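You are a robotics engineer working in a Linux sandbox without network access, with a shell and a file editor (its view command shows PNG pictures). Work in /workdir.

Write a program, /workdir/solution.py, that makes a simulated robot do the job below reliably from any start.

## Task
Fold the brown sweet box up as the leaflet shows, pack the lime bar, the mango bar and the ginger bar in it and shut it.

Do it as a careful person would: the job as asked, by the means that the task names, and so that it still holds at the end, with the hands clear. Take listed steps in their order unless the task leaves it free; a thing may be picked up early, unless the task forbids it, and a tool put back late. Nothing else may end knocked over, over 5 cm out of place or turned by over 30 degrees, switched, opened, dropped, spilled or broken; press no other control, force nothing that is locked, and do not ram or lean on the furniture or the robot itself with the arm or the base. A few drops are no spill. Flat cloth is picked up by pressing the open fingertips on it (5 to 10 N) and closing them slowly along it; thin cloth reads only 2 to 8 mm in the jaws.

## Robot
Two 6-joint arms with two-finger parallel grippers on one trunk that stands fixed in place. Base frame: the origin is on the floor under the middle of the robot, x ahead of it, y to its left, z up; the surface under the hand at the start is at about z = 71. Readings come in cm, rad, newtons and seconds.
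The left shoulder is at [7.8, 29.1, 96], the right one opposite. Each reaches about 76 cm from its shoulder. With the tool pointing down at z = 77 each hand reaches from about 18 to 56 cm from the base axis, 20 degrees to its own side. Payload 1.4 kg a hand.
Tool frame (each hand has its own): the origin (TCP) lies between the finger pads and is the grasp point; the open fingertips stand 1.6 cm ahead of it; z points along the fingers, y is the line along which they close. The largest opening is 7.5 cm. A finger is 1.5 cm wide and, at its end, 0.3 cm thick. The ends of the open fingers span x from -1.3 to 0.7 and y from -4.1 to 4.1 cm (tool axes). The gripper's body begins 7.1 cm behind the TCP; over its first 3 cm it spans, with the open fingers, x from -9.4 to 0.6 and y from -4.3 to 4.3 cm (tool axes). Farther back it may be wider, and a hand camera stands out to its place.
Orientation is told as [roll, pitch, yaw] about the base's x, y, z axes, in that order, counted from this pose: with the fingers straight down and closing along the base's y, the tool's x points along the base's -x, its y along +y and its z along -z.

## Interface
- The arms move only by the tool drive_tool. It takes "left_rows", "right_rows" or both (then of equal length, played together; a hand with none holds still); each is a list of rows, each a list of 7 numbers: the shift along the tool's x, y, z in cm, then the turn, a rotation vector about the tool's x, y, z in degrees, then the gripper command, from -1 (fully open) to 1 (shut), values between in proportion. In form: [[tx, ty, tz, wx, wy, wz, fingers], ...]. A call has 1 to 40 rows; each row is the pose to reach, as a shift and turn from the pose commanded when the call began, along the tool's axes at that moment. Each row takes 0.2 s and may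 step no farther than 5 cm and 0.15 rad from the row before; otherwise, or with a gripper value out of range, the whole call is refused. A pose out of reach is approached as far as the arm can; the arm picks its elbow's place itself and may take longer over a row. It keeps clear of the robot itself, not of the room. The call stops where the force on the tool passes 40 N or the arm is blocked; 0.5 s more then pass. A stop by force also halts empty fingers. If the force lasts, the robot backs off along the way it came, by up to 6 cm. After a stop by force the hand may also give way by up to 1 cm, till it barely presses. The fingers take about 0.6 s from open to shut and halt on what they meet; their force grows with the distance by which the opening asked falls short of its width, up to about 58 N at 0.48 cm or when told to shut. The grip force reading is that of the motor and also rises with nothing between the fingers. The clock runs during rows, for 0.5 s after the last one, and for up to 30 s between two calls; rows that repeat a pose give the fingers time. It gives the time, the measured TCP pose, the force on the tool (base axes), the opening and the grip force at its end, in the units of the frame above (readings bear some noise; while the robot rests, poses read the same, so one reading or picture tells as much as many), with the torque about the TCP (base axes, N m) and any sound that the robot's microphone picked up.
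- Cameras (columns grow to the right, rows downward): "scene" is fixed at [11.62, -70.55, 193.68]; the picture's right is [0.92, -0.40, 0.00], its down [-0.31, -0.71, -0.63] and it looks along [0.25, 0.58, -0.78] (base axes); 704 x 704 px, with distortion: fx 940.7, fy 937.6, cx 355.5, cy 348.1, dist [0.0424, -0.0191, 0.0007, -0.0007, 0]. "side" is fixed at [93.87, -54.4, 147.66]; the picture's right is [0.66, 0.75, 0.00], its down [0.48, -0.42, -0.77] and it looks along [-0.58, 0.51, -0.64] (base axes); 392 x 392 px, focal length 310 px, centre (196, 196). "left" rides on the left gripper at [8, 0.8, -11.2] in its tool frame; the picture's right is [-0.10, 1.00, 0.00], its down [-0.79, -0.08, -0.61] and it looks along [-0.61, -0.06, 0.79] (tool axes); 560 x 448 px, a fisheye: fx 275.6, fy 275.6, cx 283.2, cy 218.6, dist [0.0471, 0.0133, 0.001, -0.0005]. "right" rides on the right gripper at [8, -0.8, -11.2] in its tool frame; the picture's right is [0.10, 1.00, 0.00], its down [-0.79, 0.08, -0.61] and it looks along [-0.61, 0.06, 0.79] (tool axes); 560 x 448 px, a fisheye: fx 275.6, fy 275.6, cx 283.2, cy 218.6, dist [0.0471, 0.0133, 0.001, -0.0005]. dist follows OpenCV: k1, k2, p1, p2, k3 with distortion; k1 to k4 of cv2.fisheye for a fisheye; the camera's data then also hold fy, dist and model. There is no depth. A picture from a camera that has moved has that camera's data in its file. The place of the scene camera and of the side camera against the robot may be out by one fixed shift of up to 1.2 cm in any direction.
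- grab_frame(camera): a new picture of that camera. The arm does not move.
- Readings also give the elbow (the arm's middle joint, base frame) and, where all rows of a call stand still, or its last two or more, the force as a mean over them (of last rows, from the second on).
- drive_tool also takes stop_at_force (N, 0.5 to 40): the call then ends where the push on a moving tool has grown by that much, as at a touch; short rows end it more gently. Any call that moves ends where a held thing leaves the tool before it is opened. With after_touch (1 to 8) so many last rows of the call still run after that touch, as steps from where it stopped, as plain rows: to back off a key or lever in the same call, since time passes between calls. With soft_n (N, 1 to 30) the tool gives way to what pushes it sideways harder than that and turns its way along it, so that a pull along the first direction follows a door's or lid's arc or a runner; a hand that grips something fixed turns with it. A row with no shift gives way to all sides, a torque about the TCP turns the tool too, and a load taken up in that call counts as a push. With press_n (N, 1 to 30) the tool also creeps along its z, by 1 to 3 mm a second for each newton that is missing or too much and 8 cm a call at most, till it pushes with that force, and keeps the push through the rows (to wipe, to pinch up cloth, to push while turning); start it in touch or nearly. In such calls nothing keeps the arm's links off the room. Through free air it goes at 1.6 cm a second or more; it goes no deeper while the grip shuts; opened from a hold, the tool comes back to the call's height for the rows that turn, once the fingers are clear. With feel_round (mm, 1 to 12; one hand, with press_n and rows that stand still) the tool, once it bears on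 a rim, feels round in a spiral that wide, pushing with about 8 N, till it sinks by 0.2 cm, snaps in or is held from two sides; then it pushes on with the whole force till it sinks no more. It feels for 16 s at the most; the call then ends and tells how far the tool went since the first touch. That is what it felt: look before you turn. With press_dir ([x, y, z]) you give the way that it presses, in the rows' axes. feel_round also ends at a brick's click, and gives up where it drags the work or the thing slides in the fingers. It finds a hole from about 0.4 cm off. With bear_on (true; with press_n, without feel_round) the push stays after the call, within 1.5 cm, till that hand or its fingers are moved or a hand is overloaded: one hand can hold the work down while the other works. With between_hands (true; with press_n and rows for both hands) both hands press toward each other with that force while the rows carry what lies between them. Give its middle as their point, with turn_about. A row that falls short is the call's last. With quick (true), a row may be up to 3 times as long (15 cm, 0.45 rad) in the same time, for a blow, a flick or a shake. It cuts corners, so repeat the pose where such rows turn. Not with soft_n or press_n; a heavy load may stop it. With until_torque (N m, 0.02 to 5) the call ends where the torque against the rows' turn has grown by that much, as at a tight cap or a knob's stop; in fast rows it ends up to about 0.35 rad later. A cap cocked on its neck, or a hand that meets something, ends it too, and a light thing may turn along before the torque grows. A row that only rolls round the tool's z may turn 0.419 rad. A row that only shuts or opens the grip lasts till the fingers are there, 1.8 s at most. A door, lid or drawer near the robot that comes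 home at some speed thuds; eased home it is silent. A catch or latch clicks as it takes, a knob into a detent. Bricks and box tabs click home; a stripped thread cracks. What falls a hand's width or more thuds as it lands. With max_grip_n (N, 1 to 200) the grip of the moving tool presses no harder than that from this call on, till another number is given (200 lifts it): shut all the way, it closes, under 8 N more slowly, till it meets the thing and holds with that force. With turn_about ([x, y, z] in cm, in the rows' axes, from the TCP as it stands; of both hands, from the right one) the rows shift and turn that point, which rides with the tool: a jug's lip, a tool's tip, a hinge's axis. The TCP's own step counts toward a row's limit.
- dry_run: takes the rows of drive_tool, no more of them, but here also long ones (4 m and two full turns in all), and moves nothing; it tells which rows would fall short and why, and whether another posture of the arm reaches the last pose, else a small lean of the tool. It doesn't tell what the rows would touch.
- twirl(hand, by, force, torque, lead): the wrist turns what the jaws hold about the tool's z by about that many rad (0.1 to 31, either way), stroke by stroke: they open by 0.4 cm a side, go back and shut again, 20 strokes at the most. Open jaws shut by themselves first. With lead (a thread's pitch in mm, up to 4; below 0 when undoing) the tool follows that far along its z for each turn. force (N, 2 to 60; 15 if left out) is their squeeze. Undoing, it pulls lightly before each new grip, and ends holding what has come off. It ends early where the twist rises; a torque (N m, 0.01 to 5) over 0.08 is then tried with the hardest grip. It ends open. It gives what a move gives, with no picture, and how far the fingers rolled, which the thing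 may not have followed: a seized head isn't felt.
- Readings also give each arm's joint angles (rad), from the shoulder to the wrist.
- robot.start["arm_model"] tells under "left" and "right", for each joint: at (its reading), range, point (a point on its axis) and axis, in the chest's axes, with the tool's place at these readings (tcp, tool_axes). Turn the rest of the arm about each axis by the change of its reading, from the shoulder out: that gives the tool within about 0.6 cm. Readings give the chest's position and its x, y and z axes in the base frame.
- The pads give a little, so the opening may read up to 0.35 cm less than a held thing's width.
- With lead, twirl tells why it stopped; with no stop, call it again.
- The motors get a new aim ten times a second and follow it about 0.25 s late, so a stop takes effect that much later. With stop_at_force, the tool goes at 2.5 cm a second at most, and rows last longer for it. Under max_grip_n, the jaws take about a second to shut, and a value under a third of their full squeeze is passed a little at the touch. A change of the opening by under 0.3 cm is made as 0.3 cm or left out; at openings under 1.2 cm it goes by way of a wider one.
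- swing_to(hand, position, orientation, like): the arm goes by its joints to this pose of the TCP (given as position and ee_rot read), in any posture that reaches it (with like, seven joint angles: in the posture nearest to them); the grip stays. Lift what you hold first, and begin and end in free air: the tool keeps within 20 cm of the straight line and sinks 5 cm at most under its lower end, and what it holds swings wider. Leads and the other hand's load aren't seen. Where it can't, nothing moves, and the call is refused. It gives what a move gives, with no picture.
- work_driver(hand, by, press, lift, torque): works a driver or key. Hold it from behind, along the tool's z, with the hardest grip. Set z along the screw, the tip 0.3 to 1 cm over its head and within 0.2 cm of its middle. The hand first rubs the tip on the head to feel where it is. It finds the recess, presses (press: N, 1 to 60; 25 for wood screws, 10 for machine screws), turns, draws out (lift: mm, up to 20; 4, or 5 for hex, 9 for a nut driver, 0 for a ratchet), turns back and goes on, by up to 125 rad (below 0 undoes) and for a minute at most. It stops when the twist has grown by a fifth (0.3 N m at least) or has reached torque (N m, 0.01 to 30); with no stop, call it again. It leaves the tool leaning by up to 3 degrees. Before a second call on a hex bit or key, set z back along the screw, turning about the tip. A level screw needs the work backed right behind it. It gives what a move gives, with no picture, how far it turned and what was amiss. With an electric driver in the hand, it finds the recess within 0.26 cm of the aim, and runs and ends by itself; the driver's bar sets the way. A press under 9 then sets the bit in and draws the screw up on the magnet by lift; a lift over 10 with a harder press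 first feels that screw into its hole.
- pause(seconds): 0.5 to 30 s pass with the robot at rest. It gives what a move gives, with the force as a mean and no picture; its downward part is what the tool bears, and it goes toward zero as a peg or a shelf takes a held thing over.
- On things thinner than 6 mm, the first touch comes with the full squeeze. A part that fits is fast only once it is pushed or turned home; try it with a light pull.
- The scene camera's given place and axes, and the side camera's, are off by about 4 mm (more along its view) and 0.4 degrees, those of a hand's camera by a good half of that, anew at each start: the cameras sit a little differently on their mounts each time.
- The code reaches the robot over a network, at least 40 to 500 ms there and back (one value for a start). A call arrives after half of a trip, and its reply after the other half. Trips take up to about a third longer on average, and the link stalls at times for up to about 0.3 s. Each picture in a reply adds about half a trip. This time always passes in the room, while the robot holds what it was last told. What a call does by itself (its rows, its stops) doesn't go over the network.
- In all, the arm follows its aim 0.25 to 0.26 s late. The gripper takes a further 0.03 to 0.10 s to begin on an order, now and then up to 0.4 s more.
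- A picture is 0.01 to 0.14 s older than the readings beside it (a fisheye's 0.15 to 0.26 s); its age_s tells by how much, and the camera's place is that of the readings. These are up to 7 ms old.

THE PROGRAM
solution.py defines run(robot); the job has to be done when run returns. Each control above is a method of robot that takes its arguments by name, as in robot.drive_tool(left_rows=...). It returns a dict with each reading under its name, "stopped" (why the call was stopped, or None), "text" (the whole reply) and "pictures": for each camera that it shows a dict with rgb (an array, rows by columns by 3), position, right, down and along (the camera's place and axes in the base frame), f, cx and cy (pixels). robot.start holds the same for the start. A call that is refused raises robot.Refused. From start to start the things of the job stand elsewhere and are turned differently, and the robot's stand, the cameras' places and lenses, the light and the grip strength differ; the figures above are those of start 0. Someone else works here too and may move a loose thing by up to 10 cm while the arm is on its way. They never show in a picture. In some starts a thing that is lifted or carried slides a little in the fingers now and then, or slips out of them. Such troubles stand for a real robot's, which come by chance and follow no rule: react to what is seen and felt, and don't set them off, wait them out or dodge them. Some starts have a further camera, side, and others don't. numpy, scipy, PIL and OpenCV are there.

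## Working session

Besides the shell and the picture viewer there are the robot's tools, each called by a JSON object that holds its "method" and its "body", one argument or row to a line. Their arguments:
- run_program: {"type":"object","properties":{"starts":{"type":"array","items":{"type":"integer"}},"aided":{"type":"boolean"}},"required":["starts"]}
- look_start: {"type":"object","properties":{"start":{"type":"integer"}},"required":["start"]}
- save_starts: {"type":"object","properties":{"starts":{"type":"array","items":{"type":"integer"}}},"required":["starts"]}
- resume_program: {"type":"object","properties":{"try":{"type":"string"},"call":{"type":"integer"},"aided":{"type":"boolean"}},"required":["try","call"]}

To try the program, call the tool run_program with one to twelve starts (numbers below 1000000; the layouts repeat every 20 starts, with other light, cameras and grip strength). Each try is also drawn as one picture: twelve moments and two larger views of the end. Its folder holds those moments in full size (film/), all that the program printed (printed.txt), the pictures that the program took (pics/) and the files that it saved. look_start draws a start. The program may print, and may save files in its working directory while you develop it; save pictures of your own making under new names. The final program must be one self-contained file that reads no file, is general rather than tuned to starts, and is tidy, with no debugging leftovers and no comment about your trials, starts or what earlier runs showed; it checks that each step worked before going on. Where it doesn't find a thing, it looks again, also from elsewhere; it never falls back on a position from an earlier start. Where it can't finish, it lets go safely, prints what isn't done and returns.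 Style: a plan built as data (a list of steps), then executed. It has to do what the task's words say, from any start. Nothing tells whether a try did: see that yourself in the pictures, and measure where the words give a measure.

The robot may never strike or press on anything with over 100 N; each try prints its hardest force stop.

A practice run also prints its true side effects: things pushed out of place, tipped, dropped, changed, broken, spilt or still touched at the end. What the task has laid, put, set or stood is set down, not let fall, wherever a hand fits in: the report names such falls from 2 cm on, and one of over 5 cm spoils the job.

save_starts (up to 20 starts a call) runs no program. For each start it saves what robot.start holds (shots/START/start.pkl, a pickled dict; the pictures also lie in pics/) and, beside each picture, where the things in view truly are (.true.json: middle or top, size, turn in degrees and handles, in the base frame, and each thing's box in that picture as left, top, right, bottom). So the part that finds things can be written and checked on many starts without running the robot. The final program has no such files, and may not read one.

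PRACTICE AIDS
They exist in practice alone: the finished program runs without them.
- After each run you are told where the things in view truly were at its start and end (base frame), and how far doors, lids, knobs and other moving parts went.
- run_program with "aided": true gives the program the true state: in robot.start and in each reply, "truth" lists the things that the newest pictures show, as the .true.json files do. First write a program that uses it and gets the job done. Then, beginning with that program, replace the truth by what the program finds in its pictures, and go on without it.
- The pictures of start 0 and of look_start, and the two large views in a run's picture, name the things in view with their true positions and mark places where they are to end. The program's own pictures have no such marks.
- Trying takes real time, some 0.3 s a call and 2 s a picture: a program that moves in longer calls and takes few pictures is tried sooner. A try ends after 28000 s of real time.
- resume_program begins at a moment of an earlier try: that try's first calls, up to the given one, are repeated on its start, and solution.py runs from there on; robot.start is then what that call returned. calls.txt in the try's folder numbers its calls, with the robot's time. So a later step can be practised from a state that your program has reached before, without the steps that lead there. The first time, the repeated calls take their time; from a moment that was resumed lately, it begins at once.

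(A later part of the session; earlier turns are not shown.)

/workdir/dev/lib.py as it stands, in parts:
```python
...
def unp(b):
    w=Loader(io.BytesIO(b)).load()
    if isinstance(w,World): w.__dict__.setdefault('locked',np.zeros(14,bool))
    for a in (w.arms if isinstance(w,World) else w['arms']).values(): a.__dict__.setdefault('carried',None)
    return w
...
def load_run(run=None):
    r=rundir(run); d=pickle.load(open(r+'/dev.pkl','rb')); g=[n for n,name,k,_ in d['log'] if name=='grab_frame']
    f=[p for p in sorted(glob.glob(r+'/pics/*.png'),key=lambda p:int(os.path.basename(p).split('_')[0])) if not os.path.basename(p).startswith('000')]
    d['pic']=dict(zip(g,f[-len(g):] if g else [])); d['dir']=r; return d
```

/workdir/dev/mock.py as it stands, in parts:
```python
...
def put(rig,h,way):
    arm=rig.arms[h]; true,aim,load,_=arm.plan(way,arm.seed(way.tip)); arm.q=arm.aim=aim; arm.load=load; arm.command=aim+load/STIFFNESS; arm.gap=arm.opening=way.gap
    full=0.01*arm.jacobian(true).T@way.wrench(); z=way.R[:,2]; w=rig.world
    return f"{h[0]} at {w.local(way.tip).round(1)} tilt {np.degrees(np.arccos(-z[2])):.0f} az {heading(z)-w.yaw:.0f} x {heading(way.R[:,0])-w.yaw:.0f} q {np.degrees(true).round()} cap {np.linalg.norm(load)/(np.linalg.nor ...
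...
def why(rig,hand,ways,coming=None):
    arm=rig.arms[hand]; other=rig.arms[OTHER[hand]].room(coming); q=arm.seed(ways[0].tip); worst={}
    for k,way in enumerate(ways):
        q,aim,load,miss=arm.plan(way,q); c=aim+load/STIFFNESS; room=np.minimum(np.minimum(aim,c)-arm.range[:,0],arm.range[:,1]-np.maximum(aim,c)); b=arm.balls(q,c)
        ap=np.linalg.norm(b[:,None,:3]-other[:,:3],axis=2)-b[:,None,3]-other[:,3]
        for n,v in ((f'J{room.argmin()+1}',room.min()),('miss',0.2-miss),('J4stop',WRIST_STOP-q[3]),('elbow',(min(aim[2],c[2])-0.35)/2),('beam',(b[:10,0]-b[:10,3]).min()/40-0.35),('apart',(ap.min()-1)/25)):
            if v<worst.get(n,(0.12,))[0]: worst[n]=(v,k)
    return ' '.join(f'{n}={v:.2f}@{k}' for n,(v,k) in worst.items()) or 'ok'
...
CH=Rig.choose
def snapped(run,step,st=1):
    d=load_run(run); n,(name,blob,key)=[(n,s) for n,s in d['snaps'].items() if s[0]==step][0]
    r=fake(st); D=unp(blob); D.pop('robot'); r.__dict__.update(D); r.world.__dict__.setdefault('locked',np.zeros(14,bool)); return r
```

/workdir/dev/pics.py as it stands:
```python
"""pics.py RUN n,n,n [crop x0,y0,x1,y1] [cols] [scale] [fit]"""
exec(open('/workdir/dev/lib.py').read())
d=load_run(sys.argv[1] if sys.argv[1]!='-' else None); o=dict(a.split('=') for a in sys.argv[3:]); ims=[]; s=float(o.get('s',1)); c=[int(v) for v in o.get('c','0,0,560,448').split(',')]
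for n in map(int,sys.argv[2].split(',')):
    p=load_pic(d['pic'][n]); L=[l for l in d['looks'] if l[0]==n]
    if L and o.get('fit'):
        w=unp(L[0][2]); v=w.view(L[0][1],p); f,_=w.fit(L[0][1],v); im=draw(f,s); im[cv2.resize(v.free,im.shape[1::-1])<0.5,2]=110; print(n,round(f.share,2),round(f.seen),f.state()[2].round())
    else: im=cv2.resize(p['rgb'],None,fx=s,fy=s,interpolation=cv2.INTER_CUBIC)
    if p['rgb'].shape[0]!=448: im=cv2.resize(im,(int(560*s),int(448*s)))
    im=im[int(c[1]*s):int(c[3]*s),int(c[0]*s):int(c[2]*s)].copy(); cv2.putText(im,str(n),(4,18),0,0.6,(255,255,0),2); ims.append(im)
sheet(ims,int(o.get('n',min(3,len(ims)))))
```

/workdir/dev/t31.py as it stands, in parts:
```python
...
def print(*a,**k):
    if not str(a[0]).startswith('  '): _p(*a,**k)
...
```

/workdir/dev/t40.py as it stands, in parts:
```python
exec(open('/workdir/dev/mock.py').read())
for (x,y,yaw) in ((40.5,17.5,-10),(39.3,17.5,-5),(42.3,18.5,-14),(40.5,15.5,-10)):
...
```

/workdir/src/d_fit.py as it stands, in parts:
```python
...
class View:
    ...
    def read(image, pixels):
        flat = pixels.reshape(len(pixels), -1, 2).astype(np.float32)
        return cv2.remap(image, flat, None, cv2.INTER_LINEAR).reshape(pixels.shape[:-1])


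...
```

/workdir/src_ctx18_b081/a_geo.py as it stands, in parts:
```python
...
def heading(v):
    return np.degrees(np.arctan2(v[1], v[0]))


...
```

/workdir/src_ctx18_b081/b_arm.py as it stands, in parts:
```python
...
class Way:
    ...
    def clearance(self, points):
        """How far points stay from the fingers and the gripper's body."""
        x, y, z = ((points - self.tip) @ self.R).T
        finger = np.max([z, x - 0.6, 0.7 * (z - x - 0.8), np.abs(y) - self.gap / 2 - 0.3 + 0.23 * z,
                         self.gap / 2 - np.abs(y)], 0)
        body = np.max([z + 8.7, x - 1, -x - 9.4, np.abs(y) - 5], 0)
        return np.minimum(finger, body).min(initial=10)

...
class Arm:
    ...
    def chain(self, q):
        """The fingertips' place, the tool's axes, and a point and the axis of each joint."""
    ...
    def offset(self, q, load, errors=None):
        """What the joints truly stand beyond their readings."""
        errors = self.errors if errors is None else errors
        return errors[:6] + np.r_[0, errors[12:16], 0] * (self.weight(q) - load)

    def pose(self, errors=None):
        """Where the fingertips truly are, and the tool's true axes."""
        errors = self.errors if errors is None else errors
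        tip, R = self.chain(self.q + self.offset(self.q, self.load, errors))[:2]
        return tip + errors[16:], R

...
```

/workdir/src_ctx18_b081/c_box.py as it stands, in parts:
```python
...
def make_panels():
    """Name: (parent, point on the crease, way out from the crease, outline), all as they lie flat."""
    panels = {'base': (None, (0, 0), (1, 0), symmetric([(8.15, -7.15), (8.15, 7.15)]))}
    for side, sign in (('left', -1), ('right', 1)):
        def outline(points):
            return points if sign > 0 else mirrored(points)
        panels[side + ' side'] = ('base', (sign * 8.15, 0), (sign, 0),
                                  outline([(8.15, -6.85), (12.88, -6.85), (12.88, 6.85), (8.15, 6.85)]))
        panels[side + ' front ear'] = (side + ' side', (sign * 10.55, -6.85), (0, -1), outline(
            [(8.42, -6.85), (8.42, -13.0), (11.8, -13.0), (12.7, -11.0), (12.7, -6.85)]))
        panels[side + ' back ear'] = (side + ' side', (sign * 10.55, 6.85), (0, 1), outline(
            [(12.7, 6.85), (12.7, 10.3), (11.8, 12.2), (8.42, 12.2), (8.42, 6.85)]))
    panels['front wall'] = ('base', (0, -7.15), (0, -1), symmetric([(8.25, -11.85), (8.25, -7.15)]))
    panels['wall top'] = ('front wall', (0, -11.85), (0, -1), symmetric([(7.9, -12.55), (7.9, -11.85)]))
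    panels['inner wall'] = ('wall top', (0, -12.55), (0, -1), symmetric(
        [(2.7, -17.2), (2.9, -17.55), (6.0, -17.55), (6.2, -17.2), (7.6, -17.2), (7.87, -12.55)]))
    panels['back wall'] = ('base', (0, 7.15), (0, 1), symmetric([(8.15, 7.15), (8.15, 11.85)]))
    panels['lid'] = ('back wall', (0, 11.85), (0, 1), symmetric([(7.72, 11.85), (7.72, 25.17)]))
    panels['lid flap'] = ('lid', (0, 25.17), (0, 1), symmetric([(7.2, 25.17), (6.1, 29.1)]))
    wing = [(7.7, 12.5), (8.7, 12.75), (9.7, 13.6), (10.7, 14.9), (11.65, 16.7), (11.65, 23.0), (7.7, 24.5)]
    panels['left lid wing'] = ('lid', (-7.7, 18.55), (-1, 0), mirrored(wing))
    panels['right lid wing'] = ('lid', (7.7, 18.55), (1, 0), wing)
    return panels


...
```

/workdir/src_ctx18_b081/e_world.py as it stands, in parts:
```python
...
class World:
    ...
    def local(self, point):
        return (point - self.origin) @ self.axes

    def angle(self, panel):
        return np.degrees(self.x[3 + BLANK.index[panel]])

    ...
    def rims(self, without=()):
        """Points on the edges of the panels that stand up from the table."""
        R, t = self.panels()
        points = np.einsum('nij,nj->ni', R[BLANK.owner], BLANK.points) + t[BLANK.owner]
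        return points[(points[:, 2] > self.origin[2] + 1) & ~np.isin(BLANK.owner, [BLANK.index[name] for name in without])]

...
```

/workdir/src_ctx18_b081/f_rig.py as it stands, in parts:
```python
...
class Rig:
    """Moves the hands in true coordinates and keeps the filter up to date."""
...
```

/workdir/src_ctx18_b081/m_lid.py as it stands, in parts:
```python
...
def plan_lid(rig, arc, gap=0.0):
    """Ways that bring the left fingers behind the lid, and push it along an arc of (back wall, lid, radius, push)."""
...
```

```bash
cd /workdir && cat > dev/t45.py <<'E'
exec(open('/workdir/dev/mock.py').read())
for s in (25,20,23,24,33,36):
    r=snapped(f'081_start{s}','back',s%20); w=r.world
    print(s,'bw',round(w.angle('back wall'),1),'lid',round(w.angle('lid'),1),'lf',round(w.angle('lid flap')),w.x[:3].round(1),round(w.yaw))
    arc = [(25, 0, 11.5, 0.5), (37, 0, 10.5, 1), (50, 2, 9, 1.5), (65, 4, 8, 2.5), (78, 6, 7.5, 3), (90, 10, 7.5, 3.5), (90, 25, 7.5, 3.5)]
    def choose(self,hand,options,what,coming=None):
        for o in options:
            R=o[0][0].R; print('    ',f"tilt {np.degrees(np.arccos(-R[2,2])):.0f} az {heading(R[:,2])-w.yaw:.0f} x {heading(R[:,0])-w.yaw:.0f}",w.local(o[0][1].tip).round(1),why(self,hand,o[0]))
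        return CH(self,hand,options,what,coming)
    Rig.choose=choose if s in (25,20) else CH
    try:
        d,p=plan_lid(r,arc); print('  ->',put(r,'left',d[0]),[round(x.clearance(w.rims()),2) for x in d])
    except Failed as e: print(e)
E
python3 dev/t45.py | cut -c1-170; python3 dev/pics.py 081_start25 1014,1017 n=2 fit=1
```

```text
25 bw 15.2 lid -1.9 lf 62 [42.2 11.3 72.8] -14
     tilt 48 az -90 x -166 [-0.  24.   1.3] J4=-0.18@3 miss=-26.78@4 J4stop=-0.25@0 elbow=-0.24@3 J3=-0.17@5
     tilt 48 az -90 x 180 [-0.  24.   1.4] J4=-0.16@2 miss=-8.76@2 J4stop=-0.25@0 elbow=-0.12@0 apart=0.07@5
     tilt 48 az -75 x -165 [-0.  24.1  1.1] J4=-0.09@0 J4stop=-0.18@0 elbow=0.01@0 apart=0.08@5
the left hand cannot reach the lid
20 bw 17.2 lid 0.1 lf 63 [42.4 10.8 73. ] -14
     tilt 48 az -90 x -146 [-0.  23.9  2.3] J4=-0.13@2 miss=-6.18@2 J4stop=-0.25@0 elbow=-0.21@0 apart=0.06@5
     tilt 48 az -90 x -166 [-0.  23.9  2.4] J4=-0.13@2 miss=-4.45@0 J4stop=-0.25@0 elbow=-0.16@0 apart=0.05@5
     tilt 48 az -90 x 180 [-0.  23.9  2.5] J4=-0.13@2 miss=-5.39@2 J4stop=-0.25@0 elbow=-0.10@0 apart=0.04@5
     tilt 48 az -75 x -131 [-0.  23.9  2.3] J4=0.05@0 J4stop=-0.08@0 apart=0.06@5
     tilt 48 az -75 x -151 [-0.  23.9  2.3] J4=0.02@0 J4stop=-0.11@0 elbow=0.12@0 apart=0.06@5
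     tilt 48 az -75 x -165 [-0.  23.9  2.5] J4=0.04@0 J4stop=-0.08@0 apart=0.05@5
     tilt 48 az -60 x -116 [-0.  23.9  2.3] apart=0.07@5
     tilt 48 az -60 x -136 [ 0. 24.  2.] apart=0.07@5
     tilt 48 az -60 x -150 [-0.  24.   2.1] apart=0.06@5
     tilt 42 az -90 x -143 [-0.  24.   1.9] J4=-0.12@1 miss=-1.91@0 J4stop=-0.25@0 elbow=-0.19@0 apart=0.06@5
     tilt 42 az -90 x -165 [-0.  24.   1.9] J4=-0.12@1 miss=-2.02@0 J4stop=-0.25@0 elbow=-0.15@0 apart=0.05@5
     tilt 42 az -90 x 180 [-0.  23.9  2.4] J4=-0.12@0 miss=-29.23@4 J4stop=-0.25@0 elbow=-0.24@3 J3=-0.16@3 J2=-0.17@5
     tilt 42 az -75 x -128 [-0.  24.   1.9] J4stop=0.07@0 apart=0.06@5
     tilt 42 az -75 x -150 [-0.  24.   1.9] J4stop=0.05@0 apart=0.06@5
     tilt 42 az -75 x -165 [-0. 24.  2.] J4stop=0.06@0 apart=0.05@5
     tilt 42 az -60 x -113 [-0.  24.   1.9] apart=0.07@5
     tilt 42 az -60 x -135 [ 0.  24.1  1.9] apart=0.06@5
     tilt 42 az -60 x -150 [-0.  24.1  1.6] apart=0.06@5
     tilt 36 az -90 x -141 [-0.  24.1  1.8] J4=-0.12@0 miss=-1.84@0 J4stop=-0.24@0 elbow=-0.02@0 apart=0.05@5
     tilt 36 az -90 x -164 [ 0.  24.1  1.8] J4=-0.12@0 miss=-1.96@0 J4stop=-0.25@0 elbow=-0.02@0 apart=0.04@5
     tilt 36 az -90 x 180 [-0. 24.  2.] J4=-0.07@0 J4stop=-0.20@0 elbow=0.04@0 apart=0.03@5
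     tilt 36 az -75 x -126 [-0.  24.1  1.8] apart=0.06@5
     tilt 36 az -75 x -149 [-0.  24.1  1.8] apart=0.05@5
     tilt 36 az -75 x -165 [-0.  24.   1.9] apart=0.05@5
     tilt 36 az -60 x -111 [-0.  24.1  1.8] apart=0.07@5
     tilt 36 az -60 x -134 [-0.  24.2  1.4] apart=0.06@5
     tilt 36 az -60 x -150 [ 0.  24.2  1.5] apart=0.05@5
  -> l at [-0.  26.7  3.1] tilt 48 az -60 x -150 q [-27.  64.  68.  60.  43. -16.] cap 0.00 [np.float64(2.07), np.float64(0.73)]
23 bw 14.7 lid 0.6 lf 62 [42.4 10.3 73.1] -15
  -> l at [ 0.  26.8  2.4] tilt 48 az -60 x -150 q [-26.  69.  59.  63.  43. -15.] cap 0.00 [np.float64(2.05), np.float64(0.68)]
24 bw 14.5 lid 0.6 lf 62 [42.  10.4 72.9] -15
  -> l at [-0.  26.8  2.3] tilt 48 az -60 x -150 q [-25.  70.  57.  64.  43. -15.] cap 0.00 [np.float64(2.05), np.float64(0.67)]
33 bw 13.6 lid 0.8 lf 63 [42.4 10.8 72.9] -14
  -> l at [-0.  26.9  2.1] tilt 48 az -60 x -150 q [-26.  68.  62.  62.  43. -16.] cap 0.00 [np.float64(2.04), np.float64(0.66)]
36 bw 16.2 lid 0.1 lf 68 [41.5 10.3 72.9] -14
  -> l at [ 0.  26.7  2.8] tilt 48 az -60 x -150 q [-25.  68.  61.  61.  43. -13.] cap 0.00 [np.float64(2.06), np.float64(0.7)]
1014 0.35 43 [  0.  90.  89.  85.  90.  89.  93.  89.  78. 101.  15.  -1.  63. 101.  96.]
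1017 0.46 152 [  0.  89.  90.  83.  90.  89.  93.  89.  79. 101.  17.   3.  63. 102.  98.]
```

View /workdir/v/a.png

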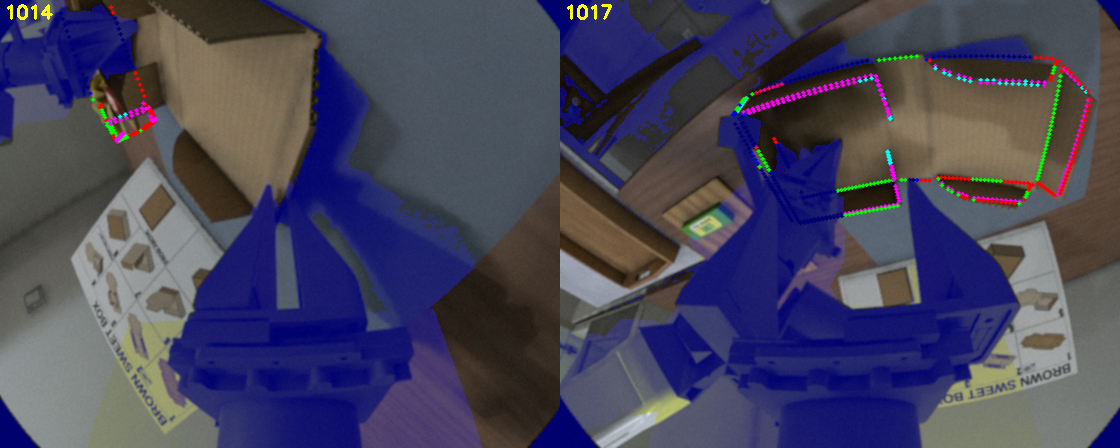

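```bash
cd /workdir && cat > dev/t46.py <<'E'
exec(open('/workdir/dev/lib.py').read())
d=load_run(sys.argv[1]); a,b=int(sys.argv[2]),int(sys.argv[3]); hand=sys.argv[4]
for n,name,k,r in d['log']:
    if a<=n<=b and name=='drive_tool' and hand+'_rows' in k:
        L=[l for l in d['looks'] if l[0]<=n][-1]; w=unp(L[2]); arm=w.arms[hand]; arm.read(r); arm.load=np.zeros(6); tip,R=arm.pose()
        M=[m for m in d['moves'] if m['n']>=n and m['hand']==hand][0]; t2=arm.chain(M['aim']+arm.offset(M['aim'],arm.load))[0]+arm.errors[16:]
        print(n,len(k[hand+'_rows']),w.local(tip).round(1),'aim',w.local(t2).round(1),f"tilt {np.degrees(np.arccos(-R[2,2])):.0f} az {heading(R[:,2])-w.yaw:.0f} x {heading(R[:,0])-w.yaw:.0f}",'gap',arm.opening,r[hand+'_wrist_force'],(r.get('stopped') or '')[:50])
E
python3 dev/t46.py 081_start25 996 1016 left; grep -n "^100[89]\|^101[012]" runs/081_start25/calls.txt | cut -c1-200
```

```text
997 12 [-21.1  24.7  23.4] aim [-21.1  24.6  23.2] tilt 0 az 54 x -141 gap 7.5 [1.1, 0.3, 1.0] 
1001 14 [-6.5  3.9 17.1] aim [-6.7  4.1 17. ] tilt 0 az -6 x 170 gap 7.5 [-1.0, 0.5, 0.1] 
1004 14 [-20.8  24.6  23.4] aim [-20.9  24.6  23.2] tilt 1 az 60 x -141 gap 7.5 [1.2, -0.1, 1.1] 
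1010 15 [ 0.  26.6  2.4] aim [ 0.  26.7  2.4] tilt 48 az -60 x -150 gap 2.26 [-4.4, -3.8, 2.1] 
1015 17 [-6.6  3.9 17.2] aim [-6.6  3.9 17. ] tilt 10 az -11 x 170 gap 7.5 [1.3, -1.6, -1.2] 
1008:1008 1938.0 s drive_tool
1009:1009 1942.1 s drive_tool
1010:1010 1946.2 s drive_tool
1011:1011 1947.3 s pause
1012:1012 1948.4 s pause
```

```bash
cd /workdir; wc -l src/*; cat src/m_lid.py
```

```text
    76 src/a_geo.py
   212 src/b_arm.py
   131 src/c_box.py
   260 src/d_fit.py
   150 src/e_world.py
   265 src/f_rig.py
   237 src/h_pliers.py
    74 src/j_slide.py
    86 src/k_ears.py
   246 src/l_front.py
    85 src/m_lid.py
   201 src/n_bars.py
   102 src/o_shut.py
    97 src/p_plan.py
  2222 total


# ---------------------------------------------------------------- the lid

LID_LENGTH = 13.3


def lift_lid(rig):
    """Takes the near wing by its faces and swings the lid up by it till the back wall's crease gives."""
    world = rig.world

    def holding(flip, lean, angle, gap=0.0, lift=0.0):
        point, out, normal = world.spot('left lid wing', 1.4, 1.0, {'back wall': angle})
        _, along, up = world.spot('lid', 0, changed={'back wall': angle})
        return Way(point, frame(-out * cos(lean) - along * sin(lean), flip * normal), gap, lift * up)

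    def plan():
        start, options = world.angle('back wall'), []
        for flip in (1, -1):
            for lean in (28, 20, 12):
                around = holding(flip, lean, start, 3.5)
                lift = [holding(flip, lean, angle, 0, np.interp(angle, (start, start + 20), (0, 2.3))) for angle in np.linspace(start, 44, 9)]
                if around.clearance(world.rims(['left lid wing'])) > 0.2:
                    options.append((lift[::4], 0.003 * lean, ([around.moved(-6 * around.R[:, 2]), around], lift)))
        return rig.choose('left', options, 'the lid')

    def act(down, lift):
        rig.move('left', down, speed=1.5, max_grip_n=18)
        rig.move('left', lift[:1], rest=6)
        rig.move('left', lift[1:], speed=0.8, spin=0.06)
        rig.wait(4)
        rig.move('left', [way.moved(force=(0, 0, 0)) for way in lift[-2:4:-1]], speed=1.0, spin=0.06)
        rig.move('left', [Way(*rig.arms['left'].pose(), 3.5)], rest=3)
        rig.lift_off('left', 6)
        world.stir(0.5)
        world.expect('back wall', 19, 8)
        world.expect('lid', 0, 6)

    rig.achieve('left', plan, act, lambda: world.beyond('back wall', 13), 'the lid does not come up')


def behind_lid(world, R, gap, back, lid, radius, push=0.0):
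    """The upper fingertip on the lid as it stands at these angles; an open lower one stays behind the back wall."""
    lower = -gap * R[:, 1] * np.sign(R[2, 1])
    if gap > 0 and lid > 20:
        radius = min(radius, (lower @ world.axes[:, 1] - 0.1) / sin(lid))
    point, out, normal = world.spot('lid', radius, changed={'back wall': back, 'lid': lid})
    fingers = FINGERS @ R.T
    reach = (fingers[fingers @ out < LID_LENGTH - radius] @ normal).max() + HALF_CARD
    return Way(point - reach * normal + lower / 2, R, gap, push * normal, point)


def plan_lid(rig, arc, gap=0.0):
    """Ways that bring the left fingers behind the lid, and push it along an arc of (back wall, lid, radius, push)."""
    world, options = rig.world, []
    back, lid = world.angle('back wall'), world.angle('lid')
    edge, _, normal = world.spot('lid', LID_LENGTH)
    for tilt in (38, 33) if gap else (48, 42, 36):
        for azimuth in (-90, -75, -60):
            for roll in (-90,) if gap else (-135, -110, -90):
                R = leaning(world.yaw + azimuth, tilt, roll)
                near = behind_lid(world, R, gap, back, lid, 12).moved(-1.2 * normal)
                far = near.moved(max(0, (edge - near.at) @ world.axes[:, 1] + 1.8) * world.axes[:, 1] + EZ)
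                push = [behind_lid(world, R, gap, *step) for step in arc if step[0] + step[1] > back + lid + 5 or step is arc[-1]]
                if (np.vstack([FINGERS, HAND_POINTS[2:]]) @ R.T + near.tip)[:, 2].min() > world.origin[2] + 0.8:
                    options.append(([far, near] + push[::2], 0.003 * tilt - 0.001 * azimuth - 0.0005 * abs(roll + 90), ([far, near], push)))
    return rig.choose('left', options, 'the lid')


def raise_back(rig):
    """Pushes the lid from behind till the back wall stands and the lid's own crease has given."""
    world = rig.world
    arc = [(25, 0, 11.5, 0.5), (37, 0, 10.5, 1), (50, 2, 9, 1.5), (65, 4, 8, 2.5), (78, 6, 7.5, 3), (90, 10, 7.5, 3.5), (90, 25, 7.5, 3.5)]

    def act(down, push):
        rig.move('left', down, speed=1.5, max_grip_n=10)
        rig.move('left', push, speed=1.0)
        peek(rig, 'right')  # DEV
        rig.wait(4)
        rig.move('left', [way.moved(force=(0, 0, 0)) for way in push[::-1]] + down[::-1], speed=1.5)
        world.stir(0.5)
        world.expect('back wall', 46, 8)
        world.expect('lid', 2, 5)

    rig.achieve('left', lambda: plan_lid(rig, arc), act, lambda: world.beyond('back wall', 38), 'the back wall does not stay up')
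```

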